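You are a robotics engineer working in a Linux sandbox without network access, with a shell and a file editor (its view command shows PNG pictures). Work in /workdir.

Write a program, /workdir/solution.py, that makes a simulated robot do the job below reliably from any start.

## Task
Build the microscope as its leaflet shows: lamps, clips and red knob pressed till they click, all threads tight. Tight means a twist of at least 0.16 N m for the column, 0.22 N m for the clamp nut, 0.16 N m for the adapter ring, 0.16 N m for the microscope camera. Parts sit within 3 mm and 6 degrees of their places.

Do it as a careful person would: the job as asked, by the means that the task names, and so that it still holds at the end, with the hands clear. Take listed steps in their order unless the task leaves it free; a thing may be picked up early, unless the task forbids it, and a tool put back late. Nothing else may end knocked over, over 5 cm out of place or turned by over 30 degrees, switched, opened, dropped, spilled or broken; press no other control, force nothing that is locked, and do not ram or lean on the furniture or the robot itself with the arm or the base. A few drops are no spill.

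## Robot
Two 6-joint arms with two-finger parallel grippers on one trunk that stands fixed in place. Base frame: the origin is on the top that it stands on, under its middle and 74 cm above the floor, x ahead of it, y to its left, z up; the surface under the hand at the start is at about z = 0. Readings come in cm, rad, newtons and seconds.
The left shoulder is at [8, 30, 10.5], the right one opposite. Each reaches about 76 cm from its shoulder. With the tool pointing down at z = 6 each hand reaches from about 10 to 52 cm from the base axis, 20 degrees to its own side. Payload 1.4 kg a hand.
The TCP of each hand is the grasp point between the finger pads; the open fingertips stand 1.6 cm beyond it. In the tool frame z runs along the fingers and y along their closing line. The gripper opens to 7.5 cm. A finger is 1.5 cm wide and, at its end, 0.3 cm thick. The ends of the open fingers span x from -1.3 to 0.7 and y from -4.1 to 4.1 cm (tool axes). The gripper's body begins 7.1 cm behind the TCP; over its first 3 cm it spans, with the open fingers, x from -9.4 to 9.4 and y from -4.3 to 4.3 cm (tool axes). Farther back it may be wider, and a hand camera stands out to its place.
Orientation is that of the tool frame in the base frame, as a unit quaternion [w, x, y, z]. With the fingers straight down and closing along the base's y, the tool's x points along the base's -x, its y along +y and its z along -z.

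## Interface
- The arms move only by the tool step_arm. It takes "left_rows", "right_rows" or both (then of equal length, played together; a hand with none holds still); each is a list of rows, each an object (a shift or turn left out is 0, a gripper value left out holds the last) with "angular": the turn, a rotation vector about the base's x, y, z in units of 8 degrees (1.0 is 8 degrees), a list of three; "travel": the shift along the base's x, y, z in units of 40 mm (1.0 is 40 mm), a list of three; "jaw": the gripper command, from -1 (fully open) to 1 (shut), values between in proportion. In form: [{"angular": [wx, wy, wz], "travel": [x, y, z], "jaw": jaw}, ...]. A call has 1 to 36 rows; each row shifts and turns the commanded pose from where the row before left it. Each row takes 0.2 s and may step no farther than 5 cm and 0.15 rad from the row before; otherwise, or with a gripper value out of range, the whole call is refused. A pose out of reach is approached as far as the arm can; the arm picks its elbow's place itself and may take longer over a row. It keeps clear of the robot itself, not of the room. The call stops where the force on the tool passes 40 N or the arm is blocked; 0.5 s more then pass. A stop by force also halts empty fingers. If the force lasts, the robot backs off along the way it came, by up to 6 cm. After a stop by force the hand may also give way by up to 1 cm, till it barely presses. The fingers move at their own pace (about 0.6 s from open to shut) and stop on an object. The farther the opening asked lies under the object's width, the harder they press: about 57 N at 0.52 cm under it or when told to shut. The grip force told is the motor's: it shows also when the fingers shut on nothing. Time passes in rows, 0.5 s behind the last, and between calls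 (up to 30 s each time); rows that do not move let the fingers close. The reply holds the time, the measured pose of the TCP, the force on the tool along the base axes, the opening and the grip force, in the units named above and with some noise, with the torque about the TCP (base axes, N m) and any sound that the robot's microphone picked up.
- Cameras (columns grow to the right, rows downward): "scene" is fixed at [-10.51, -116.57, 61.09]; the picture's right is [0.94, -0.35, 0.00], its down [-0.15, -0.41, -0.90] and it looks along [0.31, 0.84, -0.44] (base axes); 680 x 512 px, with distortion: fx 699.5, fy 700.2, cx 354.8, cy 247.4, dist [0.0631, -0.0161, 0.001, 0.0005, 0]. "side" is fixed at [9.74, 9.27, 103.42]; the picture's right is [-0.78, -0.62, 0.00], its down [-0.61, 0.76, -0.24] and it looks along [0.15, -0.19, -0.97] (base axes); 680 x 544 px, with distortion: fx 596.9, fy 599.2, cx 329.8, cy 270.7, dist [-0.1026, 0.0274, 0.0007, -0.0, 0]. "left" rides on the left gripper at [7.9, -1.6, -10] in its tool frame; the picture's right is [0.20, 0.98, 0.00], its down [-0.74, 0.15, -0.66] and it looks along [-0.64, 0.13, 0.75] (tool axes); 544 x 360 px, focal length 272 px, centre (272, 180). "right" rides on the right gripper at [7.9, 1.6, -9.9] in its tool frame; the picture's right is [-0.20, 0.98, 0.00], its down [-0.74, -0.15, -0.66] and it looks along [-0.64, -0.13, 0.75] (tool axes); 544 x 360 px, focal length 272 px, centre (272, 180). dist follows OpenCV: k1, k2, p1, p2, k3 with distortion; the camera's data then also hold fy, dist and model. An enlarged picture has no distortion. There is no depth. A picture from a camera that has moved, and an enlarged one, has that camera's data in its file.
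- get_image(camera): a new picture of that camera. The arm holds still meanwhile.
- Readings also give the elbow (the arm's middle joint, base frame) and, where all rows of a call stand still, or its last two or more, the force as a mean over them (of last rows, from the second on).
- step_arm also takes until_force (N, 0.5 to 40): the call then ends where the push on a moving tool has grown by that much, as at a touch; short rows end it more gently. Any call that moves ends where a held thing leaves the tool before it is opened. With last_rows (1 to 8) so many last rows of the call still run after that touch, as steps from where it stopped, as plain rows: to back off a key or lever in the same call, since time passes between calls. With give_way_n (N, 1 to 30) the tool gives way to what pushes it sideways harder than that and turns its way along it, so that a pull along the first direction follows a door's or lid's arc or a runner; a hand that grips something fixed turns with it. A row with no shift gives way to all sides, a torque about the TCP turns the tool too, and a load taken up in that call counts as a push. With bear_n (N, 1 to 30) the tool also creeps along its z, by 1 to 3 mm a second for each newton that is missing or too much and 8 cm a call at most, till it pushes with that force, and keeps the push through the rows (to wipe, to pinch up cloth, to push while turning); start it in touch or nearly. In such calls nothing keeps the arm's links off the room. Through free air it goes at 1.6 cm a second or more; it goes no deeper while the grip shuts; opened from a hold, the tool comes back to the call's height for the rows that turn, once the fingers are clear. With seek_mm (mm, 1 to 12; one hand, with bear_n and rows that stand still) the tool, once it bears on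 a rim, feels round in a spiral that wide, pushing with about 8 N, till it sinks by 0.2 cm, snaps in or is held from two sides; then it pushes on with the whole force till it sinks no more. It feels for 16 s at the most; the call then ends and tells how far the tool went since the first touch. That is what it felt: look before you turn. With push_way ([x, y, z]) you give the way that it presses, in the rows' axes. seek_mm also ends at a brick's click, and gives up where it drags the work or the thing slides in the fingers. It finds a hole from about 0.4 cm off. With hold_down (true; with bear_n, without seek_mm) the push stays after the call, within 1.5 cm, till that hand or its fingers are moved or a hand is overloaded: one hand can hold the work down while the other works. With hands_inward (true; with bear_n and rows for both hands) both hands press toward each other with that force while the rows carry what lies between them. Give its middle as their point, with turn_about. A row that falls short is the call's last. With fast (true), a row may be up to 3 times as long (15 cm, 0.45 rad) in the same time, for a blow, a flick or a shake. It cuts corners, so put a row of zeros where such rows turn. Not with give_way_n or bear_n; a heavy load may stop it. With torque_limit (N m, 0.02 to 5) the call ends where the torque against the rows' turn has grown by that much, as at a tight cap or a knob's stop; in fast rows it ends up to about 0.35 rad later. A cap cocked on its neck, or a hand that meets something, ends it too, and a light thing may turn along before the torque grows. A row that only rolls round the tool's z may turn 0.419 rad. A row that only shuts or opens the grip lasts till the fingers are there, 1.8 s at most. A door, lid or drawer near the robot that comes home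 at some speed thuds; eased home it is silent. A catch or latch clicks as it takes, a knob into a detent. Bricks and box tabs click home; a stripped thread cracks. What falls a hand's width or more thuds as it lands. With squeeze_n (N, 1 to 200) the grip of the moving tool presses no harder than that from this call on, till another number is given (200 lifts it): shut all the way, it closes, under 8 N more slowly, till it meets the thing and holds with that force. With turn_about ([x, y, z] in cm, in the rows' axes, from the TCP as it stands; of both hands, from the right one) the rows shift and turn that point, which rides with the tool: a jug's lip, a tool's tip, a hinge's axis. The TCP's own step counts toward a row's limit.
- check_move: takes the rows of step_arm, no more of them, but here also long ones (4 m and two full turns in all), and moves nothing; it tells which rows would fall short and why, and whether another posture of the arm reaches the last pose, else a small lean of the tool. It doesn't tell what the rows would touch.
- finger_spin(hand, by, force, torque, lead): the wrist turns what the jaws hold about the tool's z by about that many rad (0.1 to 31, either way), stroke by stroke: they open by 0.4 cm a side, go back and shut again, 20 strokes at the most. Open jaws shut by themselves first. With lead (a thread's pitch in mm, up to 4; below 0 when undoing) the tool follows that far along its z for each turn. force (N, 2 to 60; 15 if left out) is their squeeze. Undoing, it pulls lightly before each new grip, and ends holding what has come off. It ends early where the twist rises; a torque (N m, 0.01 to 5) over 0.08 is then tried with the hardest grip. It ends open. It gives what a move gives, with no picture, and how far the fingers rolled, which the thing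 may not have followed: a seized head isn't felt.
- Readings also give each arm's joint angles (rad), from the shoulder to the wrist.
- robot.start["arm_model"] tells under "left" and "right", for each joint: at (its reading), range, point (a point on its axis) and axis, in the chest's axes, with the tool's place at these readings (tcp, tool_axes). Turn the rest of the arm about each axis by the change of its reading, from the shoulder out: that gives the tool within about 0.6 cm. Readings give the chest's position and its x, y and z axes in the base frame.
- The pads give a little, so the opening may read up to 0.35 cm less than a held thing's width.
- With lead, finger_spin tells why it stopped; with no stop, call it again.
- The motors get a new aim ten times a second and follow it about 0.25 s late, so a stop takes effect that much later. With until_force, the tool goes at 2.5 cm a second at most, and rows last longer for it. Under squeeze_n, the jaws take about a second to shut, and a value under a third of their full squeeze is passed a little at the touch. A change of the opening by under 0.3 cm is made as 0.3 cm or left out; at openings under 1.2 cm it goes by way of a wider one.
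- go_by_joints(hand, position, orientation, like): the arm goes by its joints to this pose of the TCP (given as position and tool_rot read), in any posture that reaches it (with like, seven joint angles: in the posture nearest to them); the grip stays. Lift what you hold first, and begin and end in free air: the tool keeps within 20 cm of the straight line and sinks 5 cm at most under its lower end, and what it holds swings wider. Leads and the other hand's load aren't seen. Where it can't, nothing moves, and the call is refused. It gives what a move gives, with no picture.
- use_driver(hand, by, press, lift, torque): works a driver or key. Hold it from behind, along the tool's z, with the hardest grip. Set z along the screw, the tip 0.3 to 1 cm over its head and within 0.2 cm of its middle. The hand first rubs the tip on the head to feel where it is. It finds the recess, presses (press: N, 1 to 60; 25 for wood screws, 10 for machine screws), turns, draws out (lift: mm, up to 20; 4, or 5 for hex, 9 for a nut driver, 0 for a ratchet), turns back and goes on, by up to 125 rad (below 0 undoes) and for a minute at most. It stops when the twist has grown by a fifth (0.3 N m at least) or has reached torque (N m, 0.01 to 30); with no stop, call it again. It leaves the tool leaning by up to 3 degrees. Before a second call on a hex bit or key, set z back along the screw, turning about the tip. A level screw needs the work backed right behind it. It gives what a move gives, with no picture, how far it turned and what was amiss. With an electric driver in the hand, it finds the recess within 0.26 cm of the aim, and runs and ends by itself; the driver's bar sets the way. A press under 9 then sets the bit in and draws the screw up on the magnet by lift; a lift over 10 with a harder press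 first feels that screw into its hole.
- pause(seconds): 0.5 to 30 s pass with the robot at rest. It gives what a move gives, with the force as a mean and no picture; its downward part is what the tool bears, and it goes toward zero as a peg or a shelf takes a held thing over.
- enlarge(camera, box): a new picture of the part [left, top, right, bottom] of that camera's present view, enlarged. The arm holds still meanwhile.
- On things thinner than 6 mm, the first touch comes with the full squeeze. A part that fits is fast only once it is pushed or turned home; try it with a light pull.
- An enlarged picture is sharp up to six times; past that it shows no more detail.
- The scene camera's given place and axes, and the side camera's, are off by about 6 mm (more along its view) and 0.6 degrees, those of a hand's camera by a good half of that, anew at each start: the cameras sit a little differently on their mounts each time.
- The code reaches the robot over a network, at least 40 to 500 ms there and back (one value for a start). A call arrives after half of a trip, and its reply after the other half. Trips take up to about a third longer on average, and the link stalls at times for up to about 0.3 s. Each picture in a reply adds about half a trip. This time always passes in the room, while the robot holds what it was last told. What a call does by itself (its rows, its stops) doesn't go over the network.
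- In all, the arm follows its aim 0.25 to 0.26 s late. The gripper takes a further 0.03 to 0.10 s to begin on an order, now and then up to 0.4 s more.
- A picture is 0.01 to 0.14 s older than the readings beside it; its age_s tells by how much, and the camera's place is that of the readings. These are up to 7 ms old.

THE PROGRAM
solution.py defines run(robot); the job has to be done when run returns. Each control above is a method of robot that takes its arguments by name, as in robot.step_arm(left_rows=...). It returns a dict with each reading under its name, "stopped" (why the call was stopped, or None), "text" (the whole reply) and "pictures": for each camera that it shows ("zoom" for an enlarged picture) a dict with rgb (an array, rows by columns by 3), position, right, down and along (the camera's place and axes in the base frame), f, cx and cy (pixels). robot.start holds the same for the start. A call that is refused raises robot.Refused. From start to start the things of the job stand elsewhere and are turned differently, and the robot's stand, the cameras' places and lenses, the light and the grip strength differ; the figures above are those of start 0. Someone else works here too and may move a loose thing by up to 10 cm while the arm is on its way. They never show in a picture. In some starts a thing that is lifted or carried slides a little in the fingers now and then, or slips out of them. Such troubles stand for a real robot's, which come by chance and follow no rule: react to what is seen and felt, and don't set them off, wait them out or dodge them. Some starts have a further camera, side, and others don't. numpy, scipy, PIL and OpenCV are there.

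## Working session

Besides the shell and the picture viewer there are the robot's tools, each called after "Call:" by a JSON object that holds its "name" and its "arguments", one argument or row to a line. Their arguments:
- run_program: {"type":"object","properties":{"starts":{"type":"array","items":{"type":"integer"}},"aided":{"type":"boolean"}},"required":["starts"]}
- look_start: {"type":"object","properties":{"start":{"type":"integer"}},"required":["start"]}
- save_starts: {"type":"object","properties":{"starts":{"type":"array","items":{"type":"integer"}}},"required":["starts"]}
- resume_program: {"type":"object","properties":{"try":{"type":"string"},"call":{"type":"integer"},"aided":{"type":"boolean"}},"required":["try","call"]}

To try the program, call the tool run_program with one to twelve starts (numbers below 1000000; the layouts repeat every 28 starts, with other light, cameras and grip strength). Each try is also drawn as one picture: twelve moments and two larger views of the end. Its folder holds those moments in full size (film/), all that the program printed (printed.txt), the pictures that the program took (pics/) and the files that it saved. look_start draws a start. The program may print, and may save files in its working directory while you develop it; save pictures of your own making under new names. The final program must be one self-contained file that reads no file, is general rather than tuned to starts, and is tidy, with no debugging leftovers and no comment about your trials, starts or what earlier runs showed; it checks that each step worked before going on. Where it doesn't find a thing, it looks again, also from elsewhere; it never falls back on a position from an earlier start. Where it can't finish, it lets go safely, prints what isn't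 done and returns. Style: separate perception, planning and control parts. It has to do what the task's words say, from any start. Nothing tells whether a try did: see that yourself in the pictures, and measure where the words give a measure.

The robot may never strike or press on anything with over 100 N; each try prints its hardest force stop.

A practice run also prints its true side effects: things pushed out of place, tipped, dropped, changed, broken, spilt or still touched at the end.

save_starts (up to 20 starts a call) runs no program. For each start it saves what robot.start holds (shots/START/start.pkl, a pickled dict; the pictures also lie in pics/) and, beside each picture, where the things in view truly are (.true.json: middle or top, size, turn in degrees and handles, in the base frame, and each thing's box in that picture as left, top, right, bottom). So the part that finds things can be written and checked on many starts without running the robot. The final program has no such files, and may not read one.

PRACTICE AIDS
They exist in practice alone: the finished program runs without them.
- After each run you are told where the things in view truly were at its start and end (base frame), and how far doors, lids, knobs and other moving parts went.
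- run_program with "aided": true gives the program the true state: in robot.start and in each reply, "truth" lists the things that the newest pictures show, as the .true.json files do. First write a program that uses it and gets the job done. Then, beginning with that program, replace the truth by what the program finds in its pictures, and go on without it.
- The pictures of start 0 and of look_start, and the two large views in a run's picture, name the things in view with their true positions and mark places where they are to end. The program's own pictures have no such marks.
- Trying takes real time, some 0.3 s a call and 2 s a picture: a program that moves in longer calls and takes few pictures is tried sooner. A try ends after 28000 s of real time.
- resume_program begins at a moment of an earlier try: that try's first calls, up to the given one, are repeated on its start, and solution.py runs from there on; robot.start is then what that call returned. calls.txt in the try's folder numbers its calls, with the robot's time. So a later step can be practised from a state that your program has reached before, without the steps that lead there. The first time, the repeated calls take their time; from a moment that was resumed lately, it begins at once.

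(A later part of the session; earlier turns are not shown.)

```bash
cd /workdir && cat src/h_grasp.py
```

```text
from g_plan import *

# =====================================================================================
# Planning, part 2: where each part belongs, and how to hold it on its way there.
# =====================================================================================

PAD = np.array([(x, 0, z) for x in np.arange(-2.5, 0.6, 0.1) for z in np.arange(-0.8, 1.45, 0.1)
                if x > -0.57 - 0.86 * (1.44 - z)])
LEANS = np.arange(-84, 91, 7) * DEG


class Grip:
    """Two opposite faces of a part: their distance, the heights they span, and the fingertips' height.

    Flat faces are met with the hand heading along them; round ones (along is None) from any side.
    A spare grip serves to move the part about or to steady it, but not to put it home.  All is told in a frame that
    is the part's own one turned by some angle about x."""

    leans, slack = LEANS, 1.3

    def __init__(self, width, span, tip, at=(0, 0), along=None, leeway=0, cost=0.0, spare=False, tipped=0):
        self.width, self.span, self.tip, self.at, self.cost, self.spare = width, span, tip, at, cost, spare
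        self.frame = pose(turn=rot(EX * tipped * DEG))
        self.middle = apply(self.frame, (*at, tip + 0.5))
        self.opening, self.ajar = min(width + self.slack, OPEN), min(width + 0.9, OPEN)
        self.round_about = self.opening if along is None else OPEN
        self.headings = DEG * (np.arange(0, 360, 12) if along is None else
                               np.add.outer((along, along + 180), np.arange(-leeway, leeway + 1, 12)).ravel())

    def attitudes(self, attempt):
        """Headings and leans to try; those of each further attempt lie between the ones before."""
        sideways, over = wrap(attempt * np.array([0.382, 0.586]), 1)
        return product(self.headings + sideways * 12 * DEG * (len(self.headings) > 2), self.leans + over * 5 * DEG)

    def tool(self, heading, lean):
        """The tool's pose in the part's frame."""
        turn = tool_turn(heading, lean)
        pad = PAD @ turn.T
        height = pad[:, 2] - pad[:, 2].min() + self.tip
        middle = pad[(height >= self.span[0]) & (height <= self.span[1])].mean(0)
        return self.frame @ pose((*(self.at - middle[:2]), self.tip - pad[:, 2].min()), turn)


class Pinch(Grip):
    """A spare grip on a narrow flange, from the side and with the fingers' straight edges."""

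    leans, slack = np.array([83, 88]) * DEG, 2.4

    def tool(self, heading, lean):
        turn = tool_turn(heading, lean)
        return pose(EZ * self.tip - turn @ (0.58, 0, 0.4), turn)


class Thread:
    """The twist (N m) that makes it tight, a squeeze (N) that slips well above that, and what turns along with it.

    The pitch is given where the hand's camera can't see the part go down."""

    def __init__(self, tight, squeeze, drags=None, pitch=0.0):
        self.tight, self.squeeze, self.drags, self.pitch = tight, squeeze, drags, pitch


class Part:
    """joint tells how the part is joined to its host, and seat is its pose on that.

    Heights over the seat: depth is where it first meets the host, and rest where it stops before it is pressed or
    screwed; from slide it may go the rest of the way by itself.  The first lead of its way down is a loose fit.
    lift is how far it has to rise out of its holder, and play how far its yaw may be off (None: any yaw will do).
    sag is how it tilts (degrees about x and y) as long as it isn't clamped, and snap the push (N) that should make it click."""

    def __init__(self, joint, host, seat, depth, grips, rest=0.0, slide=0.0, lead=0.0, lift=0.0, play=None, weight=0.0,
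                 sag=(0, 0), thread=None, snap=28):
        self.thread, self.snap, self.is_poised = thread, snap, slide >= depth
        self.joint, self.host, self.seat, self.depth, self.grips = joint, host, upright(*seat), depth, grips
        self.rest, self.slide, self.lead, self.lift, self.weight = rest, slide, lead, lift, weight
        self.any_yaw, self.play = play is None, np.inf if play is None else play * DEG
        self.sag = pose(EZ * 2.6 * np.hypot(*sag) * DEG, rot(np.r_[sag, 0] * DEG))


def on_stud(z, grips, joint="loose", **options):
    return Part(joint, "base", (*COLUMN_AT, z), 22.56 - z, grips, **options)


def on_shaft(z, grips, **options):
    return on_stud(z, grips, lead=1.7, **options)


def far_ring(width, height, tip):
    return Grip(width, (0, height), tip, (0, -ARM_LENGTH), cost=0.5, spare=True)


PARTS = {
    "knob": Part("click", "base", (*KNOB_AT, 2.28), 1.04, [Grip(2.22, (0, 1.55), 0.4)], rest=0.24),
    "plate": Part("loose", "base", (*STAGE_AT, 2.0), 0.5,
                  [Grip(5.98, (0, 0.56), z, cost=cost) for z, cost in ((-0.1, 0), (0.25, 2), (0.42, 4))], slide=0.5, lift=0.3),
    **{f"clip {i + 1}": Part("click", "base", (*at, 2.87), 0.7, [Grip(1.14, (0.2, 1.15), 0.42, along=90, leeway=48)],
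                             rest=0.1, lift=0.7, play=3, snap=15) for i, at in enumerate(CLIPS_AT)},
    **{f"lamp {i + 1}": Part("click", "base", (*at, 3.19), 1.0, [Grip(1.5, (0, 2.3), 0.95)], rest=0.2, lift=1.0, play=3)
       for i, at in enumerate(LAMPS_AT)},
    "column": Part("thread", "base", (*COLUMN_AT, 2.58), 1.47,
                   [Grip(2.0, (5, 18), z, cost=0.01 * z) for z in (7, 10, 13, 15.5)], rest=0.6, lift=2.0, weight=3.5,
                   thread=Thread(0.16, 50, pitch=0.15)),
    "collar": on_shaft(7.57, [Grip(3.56, (0, 1.18), 0.25)], slide=11),
    "lamp bracket": on_shaft(8.77, [Grip(3.4, (0, 1.96), 0.25), far_ring(6.6, 0.95, 0.25)], slide=10, play=0.8,
                             sag=(1.3, 0)),
    "spacer": on_shaft(10.77, [Grip(3.0, (0, 4.47), z) for z in (1.2, 2.6)], slide=8),
    "ring light": Part("loose", "lamp bracket", (0, -ARM_LENGTH, 0.28), 0.67, [Grip(5.6, (0, 2.19), 0.95)]),
    "focus arm": on_shaft(15.27, [Grip(3.6, (0, 3.96), z) for z in (0.8, 2.0)] + [far_ring(5.2, 2.96, 0.8)],
                          slide=3, play=0.8, weight=2.0, sag=(1.2, 0)),
    "screen bracket": on_shaft(19.27, [Grip(3.4, (0, 1.56), 0.25)]
                               + [Grip(2.3, (0, 1.76), 0.25, (x, 0), 0, spare=True) for x in (7, 9.5, 12)]
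                               + [Grip(1.76, (-1.15, 1.15), -1.1, (x, 0.88), 0, spare=True, tipped=90) for x in (11, 13.5)],
                               play=0.8, sag=(0, 6.5)),
    "washer": on_stud(20.87, [Grip(3.0, (0, 0.28), -0.3)], slide=0.9, lift=0.5, sag=(0, 6.5)),
    "nut": on_stud(21.17, [Grip(3.6, (0.8, 2.1), 0.5)], "thread", rest=0.75, thread=Thread(0.22, 40, "screen bracket")),
    "lens": Part("loose", "focus arm", (0, -ARM_LENGTH, -3.01), 5.97,
                 [Grip(3.42, (6.5, 8.89), 6.75), Pinch(4.4, (5.97, 6.48), 6.2, spare=True)], weight=2.0),
    "adapter": Part("thread", "lens", (0, 0, 8.89), 0.57, [Grip(3.6, (0, 1.78), 0.25), Grip(3.6, (0, 1.78), 0.8, cost=0.6)],
                    rest=0.25, thread=Thread(0.16, 20)),
    "camera": Part("thread", "adapter", (0, 0, 1.78), 0.57,
                   [Grip(4.8, (1.05, 3.95), z, along=a) for a in (0, 90) for z in (1.2, 2.0, 2.8)], rest=0.25,
                   thread=Thread(0.16, 22, "lens")),
    "monitor": Part("loose", "screen bracket", (9.47, 0, 0.66), 1.1,
                    [Grip(1.4, (0, 7.15), z, (x, 0), 0, cost=0.05 * abs(x))
                     for x in (-4.3, -2, 2, 4.3) for z in (2.5, 3.5, 4.5, 5.4)], lift=1.5, play=3, weight=1.5),
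}


def seat_of(belief, name, z=0.0, yaw=0.0):
    return belief.place(PARTS[name].host) @ PARTS[name].seat @ upright(0, 0, z, yaw)


def least_clearance(room, tools, body, limit=1.0):
    """The least clearance over some tool poses; -1 if one is out of reach."""
    postures = [room.reach(tool) for tool in tools]
    if any(q is None for q in postures):
        return -1.0
    least = limit
    for q in postures:
        least = min(least, room.clearance(q, body, limit))
        if least < 0:
            break
    return least


def way_out(room, tool, body, length=4.5):
    """The pose at the end of the freest straight way out from a tool pose, or None."""
    here, back = least_clearance(room, [tool], body), -tool[:3, 2]
    ahead = unit((tool[:3, 3] - arm_foot(room.hand)) * (1, 1, 0))
    plain = (back, EZ, unit(back + EZ), unit(back * (1, 1, 0)), unit(back * (1, 1, 0.3)), unit(EZ + 0.25 * ahead))
    slanting = [tool[:3, :3] @ unit((np.cos(a), np.sin(a), -z)) for z in (2, 1, 0.5, 0) for a in np.arange(8) * np.pi / 4]
    best, most = None, 0.0
    for far, ways, enough in ((length, plain, 1.2), (0.6 * length, plain, 1.2), (1.6 * length, plain, 0.5),
                              (length, slanting, 1.2), (0.6 * length, slanting, 0.5)):
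        for way in ways:
            tools = [shifted(tool, s * way) for s in np.linspace(0, far, 2 + int(far / 0.8))[1:]]
            end = least_clearance(room, tools[-1:], body, 1.6) if way.any() else -1
            if end > most + 0.1 and least_clearance(room, tools, body) > min(here - 0.08, 0.35):
                best, most = tools[-1], end
        if most > enough:
            break
    return best if most > 0.5 else None


class Putting:
    """How a held part is brought home: its yaw on the seat, how far it slides by itself, and a cost."""

    def __init__(self, room, name, grip, hold, yaw):
        part, self.yaw, self.cost = PARTS[name], yaw, np.inf
        self.tool = seat_of(room.belief, name, 0, yaw) @ hold
        shut, ajar = (hand_body(room.hand, round(min(grip.width + more, OPEN), 1)) for more in (0, 0.9))
        clear = least_clearance(room, [shifted(self.tool, EZ * (part.depth + 1.0))], shut)
        heights = np.linspace(part.depth, 0, 2 + int(part.depth / 0.8)) if part.slide > 1 else (part.depth, part.slide)
        self.slide = np.inf
        for height in heights if clear > 0.15 else ():
            here = least_clearance(room, [shifted(self.tool, EZ * height)], ajar)
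            if here < (0.5 if height > part.slide > 1 or self.slide <= part.slide else 0.03):
                break
            self.slide, clear = height, min(clear, here)
        if self.slide <= part.slide:
            room_left = min(joint_room(room.reach(shifted(self.tool, EZ * z))) for z in (self.slide, part.depth + 1.0))
            self.cost = (tight_cost(clear) + 0.15 * self.slide + 4 * max(0, 0.2 - room_left)
                         + press_cost(room, part, self.tool))


def tight_cost(clearance):
    return 0.25 / (clearance + 0.1)


def press_cost(room, part, tool):
    """A press is firmest where it leaves the soft wrist unloaded."""
    q = room.reach(tool) if part.joint == "click" else None
    return 0.0 if q is None else 8 * np.linalg.norm(weight_torques(room.hand, q)[3:])


def puttings(room, name, grip, hold):
    """The ways to put a part home that is held so (the tool's pose in its frame), the best first."""
    yaws = [] if grip.spare else np.arange(0, 360, 12) * DEG if PARTS[name].any_yaw else [0.0]
    return sorted([p for p in (Putting(room, name, grip, hold, yaw) for yaw in yaws) if p.cost < np.inf],
                  key=lambda p: p.cost)


class Taking:
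    """One way for a hand to hold a part."""

    def __init__(self, hand, grip, heading, lean):
        self.hand, self.grip, self.heading, self.lean = hand, grip, heading, lean
        self.hold, self.body = grip.tool(heading, lean), hand_body(hand, round(grip.opening, 1))

    def cost_at(self, room, place, lift):
        """The cost of taking the part at a place and lifting it; infinite where that can't be done."""
        tool = place @ self.hold
        low, high = room.reach(tool), room.reach(shifted(tool, EZ * lift))
        clear = -1 if low is None or high is None else room.clearance(low, self.body, 0.6)
        if clear < 0.1:
            return np.inf
        return (tight_cost(clear) + self.grip.cost + 0.5 * abs(self.lean - 20 * DEG) + 4 * max(0, 0.2 - joint_room(high))
                + 0.1 * np.abs(low[4:] - (np.pi / 2, 0)).sum() + 0.07 * max(0, -SIDE[self.hand] * tool[1, 3] - 12)
                + 0.8 * max(0, 2 - own_room(self.hand, room.belief.errors[self.hand].read_joints(low))))


@lru_cache(4)
def all_takings(name, attempt):
    """The holds in which the open hand is clear of the part itself."""
    takings = [Taking(hand, grip, *attitude) for hand in SIDE for grip in PARTS[name].grips for attitude in grip.attitudes(attempt)]
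    return [t for t in takings if shape_of(name).distance(inv(t.hold), t.body.points, 0.5) > 0.3]


def ranked(pairs):
    """The (cost, choice) pairs that are possible, the cheapest first."""
    return sorted([pair for pair in pairs if pair[0] < np.inf], key=lambda pair: pair[0])


class Planner:
    """Chooses how to get one part from where it is to its seat; shunned are (hand, tool pose) pairs that have failed."""

    def __init__(self, belief, name, shunned=(), attempt=0):
        self.belief, self.name, self.part, self.onward, self.shunned = belief, name, PARTS[name], {}, shunned
        self.takings = all_takings(name, attempt)
        self.rooms = {hand: Room(belief, hand, other_arm=False) for hand in SIDE}
        self.without = {hand: Room(belief, hand, [name, *belief.riders(name)], other_arm=False) for hand in SIDE}

    def onward_cost(self, taking):
        key = taking.hand, taking.grip, taking.lean, self.part.any_yaw or taking.heading
        if key not in self.onward:
            ways = puttings(self.without[taking.hand], self.name, taking.grip, taking.hold)
            self.onward[key] = ways[0].cost if ways else np.inf
        return self.onward[key]

    def pickings(self, lift):
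        place = self.belief.place(self.name)
        found = ranked((t.cost_at(self.rooms[t.hand], place, lift), t) for t in self.takings)
        return ranked((cost + self.drawback(t, place @ t.hold), t) for cost, t in found)

    def drawback(self, taking, tool):
        """The cost of taking a part unseen, or much as in an attempt that did not come off."""
        eye = apply(tool, CAMERA_MOUNT[taking.hand][:3, 3] - 2 * EZ)
        return (2.0 * self.without[taking.hand].hides(eye, tool[:3, 3])
                + sum(2.5 * max(0, 1 - gap(tool, old)[1] / 0.8) for hand, old in self.shunned if hand == taking.hand))

    def direct(self):
        """Holds that serve from where the part lies all the way to its seat, and keep well off the robot's body."""
        return ranked((cost + self.onward_cost(t), t) for cost, t in self.pickings(self.part.lift + 1.5)
                      if self.rooms[t.hand].reach(self.belief.place(self.name) @ t.hold, spare=0.8) is not None)

    def first_holds(self, spots):
        """The holds to start with, those that need no change of hold first."""
        yield from self.direct()[:25]
        for cost, way in self.detours(self.pickings(self.part.lift + 1.5), spots)[:25]:
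            yield cost, way.first

    def in_place(self):
        """Holds for setting right a part that is on its host already."""
        seat = seat_of(self.belief, self.name, 0, self.part.any_yaw * yaw_of(self.belief.local[self.name]))
        return ranked((cost + t.cost_at(self.without[t.hand], seat, 0) - 0.12 * np.hypot(*t.grip.at)
                       + press_cost(self.without[t.hand], self.part, seat @ t.hold), t) for cost, t in self.pickings(0))

    def finals(self, most, lowest=-np.inf):
        """Some good holds for putting the part home, in which no point of the hand is below a height on the part."""
        takings = [t for t in self.takings if apply(t.hold, t.body.points)[:, 2].min() > lowest]
        return some_of(ranked((self.onward_cost(t), t) for t in takings), most)

    def best_at(self, choices, place, lift):
        return ranked((cost + t.cost_at(self.without[t.hand], place, lift), t) for cost, t in choices)

    def partners(self, first, finals):
        return [(cost, t) for cost, t in finals if t.hand != first.hand and hands_apart(first, t) > 2.4]

    def by_table(self, firsts, seconds, spots):
        """Ways to set the part aside with one of the first holds, so that it can be taken with one of the second."""
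        firsts, found = some_of(firsts, 40), []
        skin, tree = shape_of(self.name).skin(1.0), self.without["left"].trees[0][0]
        for spot in spots if seconds else ():
            for yaw in np.arange(0, 360, 30) * DEG:
                place = upright(*spot, 0, yaw)
                if tree.query(apply(place, skin), distance_upper_bound=4)[0].min() > 3:
                    down = self.best_at(firsts, place, 3)
                    up = self.best_at(seconds, place, 3) if down else []
                    found += [(down[0][0] + up[0][0] + 2 / len(up), Detour(down[0][1], place))] if up else []
            if len(found) > 25:
                break
        return found

    def resting_places(self, taking, spots):
        return ranked(self.by_table([(0.0, taking)], [(0.0, taking)], spots))

    def by_hand(self, firsts):
        """Ways to pass the part from one of the first holds to the other hand."""
        finals, found = self.finals(12), []
        partners = {first: self.partners(first, finals) for _, first in firsts}
        firsts = [(cost, first) for cost, first in firsts if partners[first]]
        for _ in range(2000 if firsts else 0):
            place = upright(*RANDOM.uniform((16, -32, 6, 0), (42, 26, 18, 2 * np.pi)))
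            place = place @ pose(turn=rot(EY * RANDOM.uniform(-0.6, 0.6)))
            for cost, first in self.best_at([firsts[i] for i in RANDOM.permutation(len(firsts))[:6]], place, 1)[:1]:
                for more, final in self.best_at(partners[first], place, 1)[:1]:
                    postures = {t.hand: joints_for(t.hand, place @ t.hold) for t in (first, final)}
                    bodies = {t.hand: t.body.holding(shape_of(self.name), inv(t.hold)) for t in (first, final)}
                    if min(arms_apart(self.belief, postures),
                           *[self.without[hand].clearance(postures[hand], bodies[hand]) for hand in SIDE]) > 2.0:
                        found.append((cost + more + 0.3 * tilt_of(place), Detour(first, place, final)))
            if len(found) > 25:
                break
        return found

    def detours(self, firsts, spots):
        """Ways to get from one of the first holds to a final one, if need be by table and then from hand to hand."""
        found = self.by_table(firsts, self.finals(90, 0.13), spots) + self.by_hand(firsts)
        if not found:
            finals = self.finals(6)
            givers = [(0.0, t) for t in self.takings if abs(t.lean - 0.2) < 0.5 and self.partners(t, finals)]
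            found = self.by_table(firsts, [givers[i] for i in thinned(len(givers), 90)], spots)
        return ranked(found)


class Detour:
    """A change of hold: the first hold brings the part to a place, on the table or within the taker's reach."""

    def __init__(self, first, place, taker=None):
        self.first, self.place, self.taker = first, place, taker


def some_of(choices, most):
    """A sample of the better choices."""
    return [choices[i] for i in thinned(min(len(choices), 5 * most), most)]


def hands_apart(first, second):
    points = apply(inv(first.hold) @ second.hold, second.body.points)
    opening = round(first.grip.opening, 1)
    return min(shape.distance(np.eye(4), points, 5.0)
               for shape in (fingers_shape(opening), palm_shape(opening), camera_shape(first.hand)))


def arms_apart(belief, postures, openings=None):
    left, right = (belief.arm_things(hand, postures[hand], openings and openings[hand]) for hand in SIDE)
    points = np.vstack([apply(place, shape.skin(1.3)) for shape, place in left])
    return min(shape.distance(place, points, 5.0) for shape, place in right)


class Turning:
    """The longest stroke that a hand can make round a seated part: its first heading and its length."""

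    def __init__(self, room, name, grip, lean):
        self.belief, self.name, self.hand, self.grip, self.lean = room.belief, name, room.hand, grip, lean
        self.body, self.whole = hand_body(room.hand, round(grip.round_about, 1)), self
        self.first, self.facing, angles = 0.0, yaw_of(seat_of(self.belief, name)), np.arange(0, 360, 6) * DEG
        free = [room.reach(tool, 0.1) is not None and room.reach(shifted(tool, EZ), 0.07) is not None
                and least_clearance(room, [tool], self.body) > 0.5 for tool in map(self.tool, angles)]
        start, count = longest_run(free * 2)
        self.length = min(count - 1, 24) * 6 * DEG
        self.first = self.heading((start + (count - 1) / 2) * 6 * DEG - self.length / 2)

    @property
    def cost(self):
        return self.grip.cost + 0.5 * abs(self.lean - 30 * DEG) - self.length

    @property
    def is_useful(self):
        """A square part can be gripped afresh only a quarter turn back."""
        return self.length > (29 if is_round(self.name) else 95) * DEG

    def heading(self, angle):
        return self.first - angle

    def tool(self, angle, height=0.0):
        """The tool's pose at an angle along the stroke, which keeps its headings when the seat swings."""
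        seat = seat_of(self.belief, self.name, height)
        return seat @ upright(0, 0, 0, self.facing - yaw_of(seat)) @ self.grip.tool(self.heading(angle), self.lean)

    def arc(self, start, end, height=0.0):
        return [self.tool(angle, height) for angle in np.linspace(start, end, 2 + int(abs(end - start) / (7.9 * DEG)))]

    def beside(self, helper, opening):
        """The longest part of the stroke that keeps clear of the other arm; a square part is kept hold of meanwhile."""
        angles, part, other = np.arange(0, self.length + 0.01, 12 * DEG), copy(self), OTHER[self.hand]
        own, margin = (self.grip.round_about, 2.4) if is_round(self.name) else (self.grip.width, 1.75)
        free = [arms_apart(self.belief, {self.hand: joints_for(self.hand, self.tool(angle)), other: helper},
                           {self.hand: own, other: opening}) > margin for angle in angles]
        if not all(free):
            start, count = longest_run(free)
            part.first, part.length = self.heading(angles[start]), (count - 1) * 12 * DEG
        return part


def longest_run(flags):
    """Where the longest run of true flags begins, and its length."""
    runs = [[*flags, False].index(False, i) - i for i in range(len(flags))]
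    return int(np.argmax(runs)), max(runs)


def turnings(belief, name):
    """The ways to turn a part on its thread, the best first."""
    found = []
    for hand in SIDE:
        room = Room(belief, hand, [name], other_arm=False)
        for grip in {grip.tip: grip for grip in PARTS[name].grips}.values():
            for lean in grip.leans[grip.leans > 0]:
                skin = hand_body(hand, round(grip.round_about, 1)).points
                if all(shape_of(name).distance(upright(0, 0, 0, yaw), apply(grip.tool(0, lean), skin), 1.0) > 0.3
                       for yaw in (0, np.pi / 4)):
                    found.append(Turning(room, name, grip, lean))
    return sorted([turning for turning in found if turning.is_useful], key=lambda turning: turning.cost)


def steadied_turnings(belief, name, planner):
    """Ways to turn a part, each with a hold of the other hand on what would turn along."""
    held, found = PARTS[name].thread.drags, []
    holds, ways = planner(held).in_place(), turnings(belief, name)
    for hand in SIDE:
        best = sorted([way for way in ways if way.hand == hand], key=lambda way: -way.grip.tip)[:4]
        for cost, taking in some_of([(cost, t) for cost, t in holds if t.hand != hand and t.grip.spare], 50):
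            helper = joints_for(taking.hand, belief.place(held) @ taking.hold)
            parts = [way.beside(helper, taking.grip.ajar) for way in best]
            found += [(part.cost + 0.3 * cost, (part, taking)) for part in parts if part.length > 29 * DEG]
    return ranked(found)


def anchorings(belief, planner):
    """Holds of the right hand on the screen bracket that leave the left one room at the focus arm."""
    def postures(name, hand):
        return [(cost, t, joints_for(hand, belief.place(name) @ t.hold))
                for cost, t in planner(name).in_place() if t.hand == hand and t.grip.spare]

    rings = postures("focus arm", "left")[:3]
    return [(cost, t) for cost, t, q in postures("screen bracket", "right")[:40]
            if any(arms_apart(belief, {"left": ring, "right": q}, dict(left=OPEN, right=t.grip.width)) > 3.5 for _, _, ring in rings)]
```

```bash
cd /workdir && cat src/i_control.py src/j_crew.py
```

```text
from h_grasp import *

# =====================================================================================
# Control: the arms' moves.  Poses are true ones and are turned into readings here.
# =====================================================================================

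STIFFNESS = np.array([80.0, 80.0, 80.0, 10.0, 10.0, 10.0])
MOST_TRIM = np.array([0.9, 0.9, 1.3, 0.05, 0.05, 0.05])


def offset(a, b):
    """Shift and turn from pose b to pose a, along the base's axes."""
    return np.r_[a[:3, 3] - b[:3, 3], rotvec(a[:3, :3] @ b[:3, :3].T)]


def row(a, b):
    return {"travel": ((b[:3, 3] - a[:3, 3]) / 4).tolist(),
            "angular": (rotvec(b[:3, :3] @ a[:3, :3].T) / (8 * DEG)).tolist()}


def in_steps(poses, step, turn):
    """The poses, filled in so that each lies within a step and a turn of the one before."""
    fine = poses[:1]
    for a, b in zip(poses, poses[1:]):
        distance, angle = gap(a, b)
        count = int(max(distance / step, angle / min(turn, 0.145))) + 1
        fine += [blend(a, b, (i + 1) / count) for i in range(count)]
    return fine


class Arm:
    """The joints are springs: aim is the pose that they pull toward, trim makes up for their friction."""

    def __init__(self, robot, belief, hand):
        self.robot, self.belief, self.hand, self.error = robot, belief, hand, belief.errors[hand]
        self.reply, self.clicks = None, 0
        self.read(robot.start)
        self.aim, self.trim, self.weight = self.reading, np.zeros(6), 0.0

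    def read(self, reply):
        self.reply = reply
        self.clicks += bool(re.search(r"heard:.*(snap|click)", reply["text"]))
        for hand in SIDE:
            if hand + "_joint angles" in reply:
                self.belief.read_joints(hand, np.delete(reply[hand + "_joint angles"], 2))
                self.belief.opening[hand] = float(np.clip(reply[hand + "_finger_gap"], 0, OPEN))

    @property
    def joints(self):
        return self.error.true_joints()

    @property
    def tool(self):
        return self.belief.place(self.hand)

    @property
    def reading(self):
        return chain(self.hand, self.error.q)[0]

    @property
    def force(self):
        return np.array(self.reply.get(self.hand + "_mean force", self.reply[self.hand + "_ft_force"]))

    def twist(self, about):
        """The torque (N m) that resists a clockwise turn about an upright axis through a point."""
        return self.reply[self.hand + "_ft_torque"][2] + np.cross(self.tool[:3, 3] - about, self.reply[self.hand + "_ft_force"])[2] / 100

    def aim_for(self, q, push=0.0):
        """The aim that brings the arm to a posture and has it push straight down there (N)."""
        q = self.error.read_joints(q) + (push - self.weight) * weight_torques(self.hand, q) / STIFFNESS
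        aim = chain(self.hand, q)[0]
        trimmed = joints_for(self.hand, pose(aim[:3, 3] + self.trim[:3], rot(self.trim[3:]) @ aim[:3, :3]))
        return chain(self.hand, np.clip(q if trimmed is None else trimmed, JOINT_LOW + 0.005, JOINT_HIGH - 0.005))[0]

    def send(self, aims, step=4.8, turn=0.145, rest=0, opening=None, **options):
        """Set the fingers and lead the aim through some poses; tells why the arm was stopped, or None."""
        aims = in_steps([self.aim, *aims], step, turn)
        aims = aims[:opening is not None] + aims + aims[-1:] * rest
        for first in range(0, len(aims) - 1, 36):
            some = aims[first:first + 37]
            rows = [row(a, b) for a, b in zip(some, some[1:])]
            if opening is not None and first == 0:
                rows[0] = {"jaw": float(1 - 2 * opening / OPEN)}
            try:
                self.read(self.robot.step_arm(**{self.hand + "_rows": rows}, **options))
            except self.robot.Refused as refusal:
                return f"the move was refused ({refusal})"
            self.aim = some[-1]
            if self.reply["stopped"]:
                self.aim, self.trim = self.reading, np.zeros(6)
                return self.reply["stopped"]
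            short = re.search(r"out of reach.*?row (\d+): (.*?); short by ([\d.]+) cm and ([\d.]+) rad", self.reply["text"])
            if short:
                last, asked = some[int(short[1]) - 1:int(short[1]) + 1]
                distance, angle = gap(last, asked)
                self.aim = blend(asked, last, min(1, (float(short[3]) + 20 * float(short[4])) / (distance + 20 * angle + 1e-6)))
                if "at its end" in short[2]:
                    self.leave_limits()
                return short[2]
        return None

    def leave_limits(self):
        """An aim beyond a joint's end holds the arm fast, unless a single row turns the hand all the way back."""
        here, inside = self.reading, chain(self.hand, np.clip(self.error.q, JOINT_LOW + 0.1, JOINT_HIGH - 0.1))[0]
        self.aim = in_steps([here, pose(here[:3, 3], inside[:3, :3])], 1, 0.145)[1]
        self.read(self.robot.step_arm(**{self.hand + "_rows": [row(here, self.aim)]}))

    def follow(self, path, room, body):
        """Go along a path of postures, slowly where there is little room."""
        aims, pace, self.trim = [], 0.8, np.zeros(6)
        for a, b in zip(path, path[1:]):
            length, s = room.sweep(a, b, body), 0.0
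            turn = sum(gap(*[chain(self.hand, a + t * (b - a))[0] for t in ts])[1] for ts in ((0, 0.5), (0.5, 1)))
            while s < 1:
                clear = room.clearance(a + s * (b - a), body, 4.0)
                pace = np.clip(min(pace + 1.0, 0.7 + 0.9 * clear, 1.0 + 0.6 * (1 - s) * length), 0.8, 4.0)
                s = min(1.0, s + min(pace / length, 0.12 / (turn + 1e-6)))
                aims.append(self.aim_for(a + s * (b - a)))
        return self.send(aims)

    def go(self, goal, room, rounds=3):
        """Go to a posture by a free path.  Where an empty hand comes to rest tells where the robot truly aims."""
        body = room.body()
        stopped = self.follow(room.path(self.joints, goal, body, rounds), room, body)
        if stopped:
            raise (NoWay if "other arm" in stopped else Trouble)(f"the {self.hand} arm was stopped on its way: {stopped}")
        if not self.belief.held(self.hand):
            self.aim = blend(self.aim, self.reading, 0.5)

    def posture(self, tool):
        q = joints_for(self.hand, tool)
        if q is None:
            raise Trouble(f"out of the {self.hand} arm's reach")
        return q

    def line(self, *tools, step=1.0, push=0.0, **options):
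        """Go straight through some tool poses."""
        stopped = self.send([self.aim_for(self.posture(tool), push) for tool in tools], step, 0.08 * step, **options)
        if stopped:
            raise Trouble(f"the {self.hand} hand was stopped: {stopped}")

    def correct(self, tool, gain=0.9):
        """Aim beyond a pose by as much as friction has kept the arm from it."""
        self.trim = np.zeros(6)
        trim = offset(self.aim, self.aim_for(self.joints)) - (1 - gain) * offset(tool, self.tool)
        self.trim = np.clip(trim, -MOST_TRIM, MOST_TRIM)
        self.line(tool, step=0.7)

    def relax(self):
        """Stop pushing and bearing, and stay."""
        self.weight, self.trim = 0.0, np.zeros(6)
        self.send([self.aim_for(self.joints)], step=1.2)

    def wiggle(self, tool, radius, push):
        """Feel round in a widening spiral."""
        radii = np.arange(0.2, radius, 0.8 * radius ** 0.5 / 36)
        spiral = [r * np.array([np.cos(i), np.sin(i), 0]) for i, r in enumerate(radii)]
        self.line(*[shifted(tool, by) for by in spiral], tool, push=push, step=1.5, rest=1)

    def settle(self, tool, within=0.1, tries=3, skew=0.8 * DEG):
        self.line(tool, step=0.7)
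        for _ in range(tries):
            distance, angle = gap(self.tool, tool)
            if distance > within or angle > skew:
                self.correct(tool)

    def approach(self, tool):
        """Settle at a pose, or at least near it."""
        with suppress(Trouble):
            self.settle(tool, 0.12)
        if gap(self.tool, tool)[0] > 0.7:
            raise Trouble(f"the {self.hand} hand doesn't get to its hold")

    def bear(self, q, start, end):
        """Raise or lower the downward push that the arm makes in a posture."""
        pushes = np.linspace(start, end, 2 + int(abs(end - start) / 2.5))[1:]
        return self.send([self.aim_for(q, push) for push in pushes], rest=3)

    def rock(self, tool, about, angle, push):
        """Keep up a push while the hand leans round a point in a narrow cone."""
        cone = [turned(tool, angle * np.array([np.cos(a), np.sin(a), 0]), about) for a in np.arange(9) * np.pi / 4]
        postures = [joints_for(self.hand, leaning) for leaning in (*cone, tool)]
        return self.send([self.aim_for(q, push) for q in postures if q is not None], 0.5, 0.03, rest=2)

    def open(self, opening):
        if abs(opening - self.belief.opening[self.hand]) > 0.15:
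            self.send([], opening=opening)

    def shut(self, force=200):
        self.send([], opening=0, squeeze_n=force)
        return self.belief.opening[self.hand]
from i_control import *

# =====================================================================================
# Control, part 2: the two arms together, getting about and looking.
# =====================================================================================

TRAY_ZONE = Shape(box((31, 50), (-43, -22), (9, 21), BLACK))
SURVEY = (("left", (33, -9), 1.0), ("left", (38, 12), 1.0), ("left", (20, 8), 1.0), ("left", (22, 26), 1.0),
          ("left", (30, -8), 0.6), ("right", (33, -13), 1.0), ("right", (32, -27), 1.0), ("right", (34, -42), 1.0))
SHOW = np.array([1, 1, 1, 57.3, 57.3, 57.3])


def log(*words):
    pass


def checkpoint(*words):
    pass


class Missing(Trouble):
    """A thing that is not where it was thought to be."""

    def __init__(self, name):
        super().__init__(f"the {name} is not where it should be")
        self.name = name


class Quest:
    """What is known of a thing that is sought: its possible poses and area, and shapes to keep clear of meanwhile."""

    def __init__(self, poses, area, ghosts=()):
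        self.poses, self.area, self.ghosts = poses, area, ghosts


def rest_postures(hand):
    """Postures that are out of the way, swung out farther and farther."""
    tool = pose(arm_foot(hand) + (19, 5 * SIDE[hand], 21), tool_turn(15 * DEG * SIDE[hand], 24 * DEG))
    return [joints_for(hand, turned(tool, EZ * SIDE[hand] * angle * DEG, arm_foot(hand))) for angle in (0, 25, 50, 75)]


def points_of(name, place, heights=(-np.inf, np.inf)):
    """Some points on a part, between two heights on it."""
    skin = shape_of(name).skin(1.0)
    skin = skin[(skin[:, 2] > heights[0]) & (skin[:, 2] < heights[1])]
    return apply(place, skin[thinned(len(skin), 60)])


class Crew:
    def __init__(self, robot, belief=None):
        self.belief = belief or Belief()
        self.eyes = Eyes(robot, self.belief)
        self.arms = {hand: Arm(robot, self.belief, hand) for hand in SIDE}
        self.sought = {name: Quest(laid_out(name), KIT_AREA) for name in ON_TABLE}
        self.sought["tray"].ghosts = [(TRAY_ZONE, np.eye(4))]
        self.swept, self.busy, self.bench = [], set(), None

    def room(self, hand, extra=(), **options):
        """As long as something is sought, the hand keeps above the tallest part."""
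        ghosts = [ghost for quest in self.sought.values() for ghost in quest.ghosts]
        return Room(self.belief, hand, extra=[*extra, *ghosts], level=9.7 if self.sought else 0, **options)

    def may_move(self, hand):
        return hand not in self.busy and not self.belief.held(hand)

    def rise(self, arm):
        """Up from the start pose, straight at first, leaning out as the wrist needs it."""
        tool = arm.tool
        across = np.cross(EZ, unit((tool[:3, 3] - arm_foot(arm.hand)) * (1, 1, 0)))
        stages = [(tool[2, 3] + 2.5, 3), (18, 13)] + [(25.5, 29)] * (arm.hand == "right")
        raised = [(shifted(tool, EZ * (z - tool[2, 3])), lean) for z, lean in stages]
        arm.line(*[turned(t, -across * lean * DEG, t[:3, 3]) for t, lean in raised], step=1.5)

    def park(self, hand, stops=(None,)):
        """Rest an arm well away from some postures of the other one."""
        def apart(q):
            return min(5.0, *[arms_apart(self.belief, {hand: q, OTHER[hand]: stop}) for stop in stops])

        self.arms[hand].go(max(rest_postures(hand), key=apart), self.room(hand))

    def heed(self):
        """A part that has been seen to be gone from its place on the table may now be in the way anywhere."""
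        for name in sorted(self.eyes.gone & set(PARTS)):
            self.eyes.gone.remove(name)
            if self.belief.knows(name) and self.belief.parent[name] is None:
                raise Missing(name)

    def go(self, hand, q, later=()):
        """Move one arm, and first the other one out of its way, also for the tool poses that come later."""
        self.heed()
        arm, other = self.arms[hand], OTHER[hand]
        stops = [q] + [arm.posture(tool) for tool in later]
        if self.may_move(other) and any(arms_apart(self.belief, {hand: s, other: None}) < 4.5 for s in stops):
            self.park(other, stops)
        try:
            arm.go(q, self.room(hand))
        except NoWay:
            if self.may_move(other):
                self.park(other, [*stops, *np.linspace(arm.joints, q, 3)])
            arm.go(q, self.room(hand, apart=2.5))

    def keep_free(self, hand, tools):
        """Keep the other arm out of the space that this one is about to use."""
        arm = self.arms[hand]
        self.swept = [thing for tool in tools for thing in self.belief.arm_things(hand, arm.posture(tool))]

    def withdraw(self, hand, extra=()):
        """Draw a hand straight away from whatever it is close to."""
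        arm, room = self.arms[hand], self.room(hand, extra, apart=0.5)
        if room.clearance(arm.joints, room.body()) < 1.2:
            away = way_out(room, arm.tool, room.body())
            with suppress(Trouble):
                arm.line(shifted(arm.tool, -2.5 * arm.tool[:3, 2]) if away is None else away)

    # ---------------------------------------------------------------- finding things

    def view_from(self, hand, points, distance, dislike, things=()):
        """Take a free hand to the best viewpoint for some points that it can get to."""
        arm, room = self.arms[hand], self.room(hand, swept=self.swept, apart=4.0)
        for _, q in zip(range(10 * self.may_move(hand)), viewpoints(room, points, distance, dislike, things)):
            with suppress(NoWay):
                if effort(q, arm.joints) > 3:
                    arm.go(q, self.room(hand), 1)
                return

    def look_at(self, spot, distance, steepness, hand, sure=0.6):
        """Look for things round a spot on the table."""
        other = OTHER[hand]
        if self.may_move(other) and np.linalg.norm(self.arms[other].tool[:2, 3] - spot[:2]) < 22:
            self.park(other)
        self.view_from(hand, [spot], distance, lambda way: 4 * abs(steepness - way[2]))
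        self.look_round(hand, sure)

    def look_round(self, hand, sure=0.6):
        """Look for all that is sought; a smaller thing in the very place of a find was a piece of that one."""
        belief, view = self.belief, self.eyes.picture(hand)
        self.eyes.measure_fingers(view)
        self.eyes.measure_all(view)
        for name, quest in list(self.sought.items()):
            if name == "base" or belief.knows("base"):
                if self.eyes.search(view, name, quest.poses, quest.area, 0.47 if name == "tray" else sure):
                    log("found", name, untwist(belief.place(name)) * SHOW)
                    del self.sought[name]
                    for other in belief.clashing(shape_of(name), belief.place(name)):
                        if other != name and other in PARTS and belief.parent[other] is None:
                            log("mistaken", other)
                            belief.forget(other)
                            self.sought[other] = Quest((laid_out if self.bench is None else any_way)(other), quest.area)
                    if belief.riders(name):
                        self.eyes.measure_all(view)

    def survey(self):
        for arm in self.arms.values():
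            if arm.tool[2, 3] < 17:
                self.rise(arm)
        for hand, spot, steepness in SURVEY:
            self.look_at(np.array([*spot, 0]), 30, steepness, hand)
        self.find_all()
        self.bench = np.array([self.belief.place(name)[:2, 3] for name in self.belief.names()])

    def free_spots(self, name):
        """Spots on the part of the table where the kit was laid out, those between a part and the base first."""
        edges = ConvexHull(self.bench).equations
        spots = np.mgrid[16:45:4, -30:27:4].reshape(2, -1).T
        spots = spots[(spots @ edges[:, :2].T + edges[:, 2]).max(1) < 0]
        return spots[np.argsort(np.linalg.norm(spots - 0.5 * self.belief.place(name)[:2, 3] - (13, -3), axis=1))]

    def find(self, name):
        """Look for a thing that is not known: first where there is a hint of it, then all over the table."""
        spots = [np.array([x, y, 0]) for y in (24, 8, -8, -24, -40) for x in (22, 38)]
        steepness = cycle((0.8, 0.95, 0.65))
        for sure in (0.6, 0.53, 0.47):
            left, followed = list(spots), []
            while left and name in self.sought:
                spot = self.eyes.hints.pop(name, (0, None))[1]
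                if spot is None or sum(np.linalg.norm(spot - old) < 3 for old in followed) >= 2:
                    spot = left.pop(0)
                followed.append(spot)
                log("looking for", name, spot)
                hands = sorted(SIDE, key=lambda hand: (not self.may_move(hand), -SIDE[hand] * (spot[1] + 5)))
                self.look_at(spot, 22 + shape_of(name).reach, next(steepness), hands[0], sure)
        if name in self.sought:
            raise Trouble(f"the {name} is not to be found")

    def find_all(self):
        for _ in range(2 * len(self.sought)):
            if self.sought:
                self.find(next(iter(self.sought)))

    def find_again(self, name):
        """Look for a thing that has been moved or has fallen, first round the place where it was."""
        belief = self.belief
        was = apply(belief.place(name), shape_of(name).middle) * (1, 1, 0)
        tall = [name, *belief.riders(name)] if belief.parent[name] or belief.riders(name) else []
        self.sought[name] = Quest(any_way(name), TABLE_AREA, [(shape_of(thing), belief.place(thing)) for thing in tall])
        self.eyes.hints[name] = 0.3, was
        self.eyes.gone.discard(name)
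        belief.forget(name)
        self.look_round(min(SIDE, key=lambda hand: np.linalg.norm(self.arms[hand].tool[:3, 3] - was)))
        self.find_all()

    # ---------------------------------------------------------------- measuring things

    def survey_site(self, hand, name, points):
        """A picture enlarged round some points, in which the parts in place, but for one, have been measured."""
        belief, view = self.belief, self.eyes.close_up(hand, points)
        for other in belief.names():
            if other != name and belief.root(other) == "base":
                self.eyes.measure(view, other, 0.6)
        return view

    def inspect(self, hand, name, points):
        view = self.survey_site(hand, name, points)
        fit = self.eyes.measure(view, name, 0.55)
        return fit.sound or fit.count > 60 and self.eyes.measure_widely(view, name)

    def confirm(self, name, hand):
        """Whether a thing is about where it should be, as seen by a hand's camera that is brought to look."""
        points = points_of(name, self.belief.place(name))
        if self.sees(hand, name, points) < 0.5:
            self.watch(hand, name, points, height=0.7)
        return self.inspect(hand, name, points)

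    def relocate(self, name):
        """Whether a thing is about where it should be, as seen from any of several sides."""
        place, tried = self.belief.place(name), []
        points = points_of(name, place)
        circle = np.vstack([points_of(name, place @ upright(0, 0, 0, yaw)) for yaw in np.arange(4) * np.pi / 2])
        for hand in 2 * sorted(SIDE, key=lambda hand: -SIDE[hand] * points[0, 1]):
            self.watch(hand, name, points, tried, 0.65)
            if self.inspect(hand, name, points):
                return True
            if self.belief.parent[name] and shows_yaw(name) and self.eyes.measure_turned(self.eyes.close_up(hand, circle), name):
                return True
        return False

    def sees(self, hand, name, points):
        """The share of some points on a part that a hand's camera sees from where it is."""
        belief = self.belief
        eye, local = belief.place(hand + " eye")[:3, 3], apply(inv(belief.place(hand + " eye")), points)
        inside = (np.abs(FOCAL * local[:, :2]) < PICTURE / 2 * local[:, 2:]).all(1) & (local[:, 2] < 32)
        things = belief.things([name]) + belief.hand_things(hand) + belief.arm_things(OTHER[hand])
        return inside.mean() * share_seen(eye, points, things)

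    def watch(self, hand, name, points, tried=None, height=0.4):
        """Bring a hand's camera to see some points across the other camera's line of sight, from a side not tried."""
        belief, middle, tried = self.belief, np.mean(points, axis=0), [] if tried is None else tried
        first = unit(belief.place(OTHER[hand] + " eye")[:3, 3] - middle)

        def dislike(way):
            return 3 * (way @ first) ** 2 + 2 * abs(way[2] - height) + sum(15 * max(0, way @ old - 0.8) for old in tried)

        self.view_from(hand, points, 20, dislike, belief.things([name]) + belief.arm_things(OTHER[hand]))
        tried.append(unit(belief.place(hand + " eye")[:3, 3] - middle))
        self.eyes.measure_all(self.eyes.picture(hand))
```

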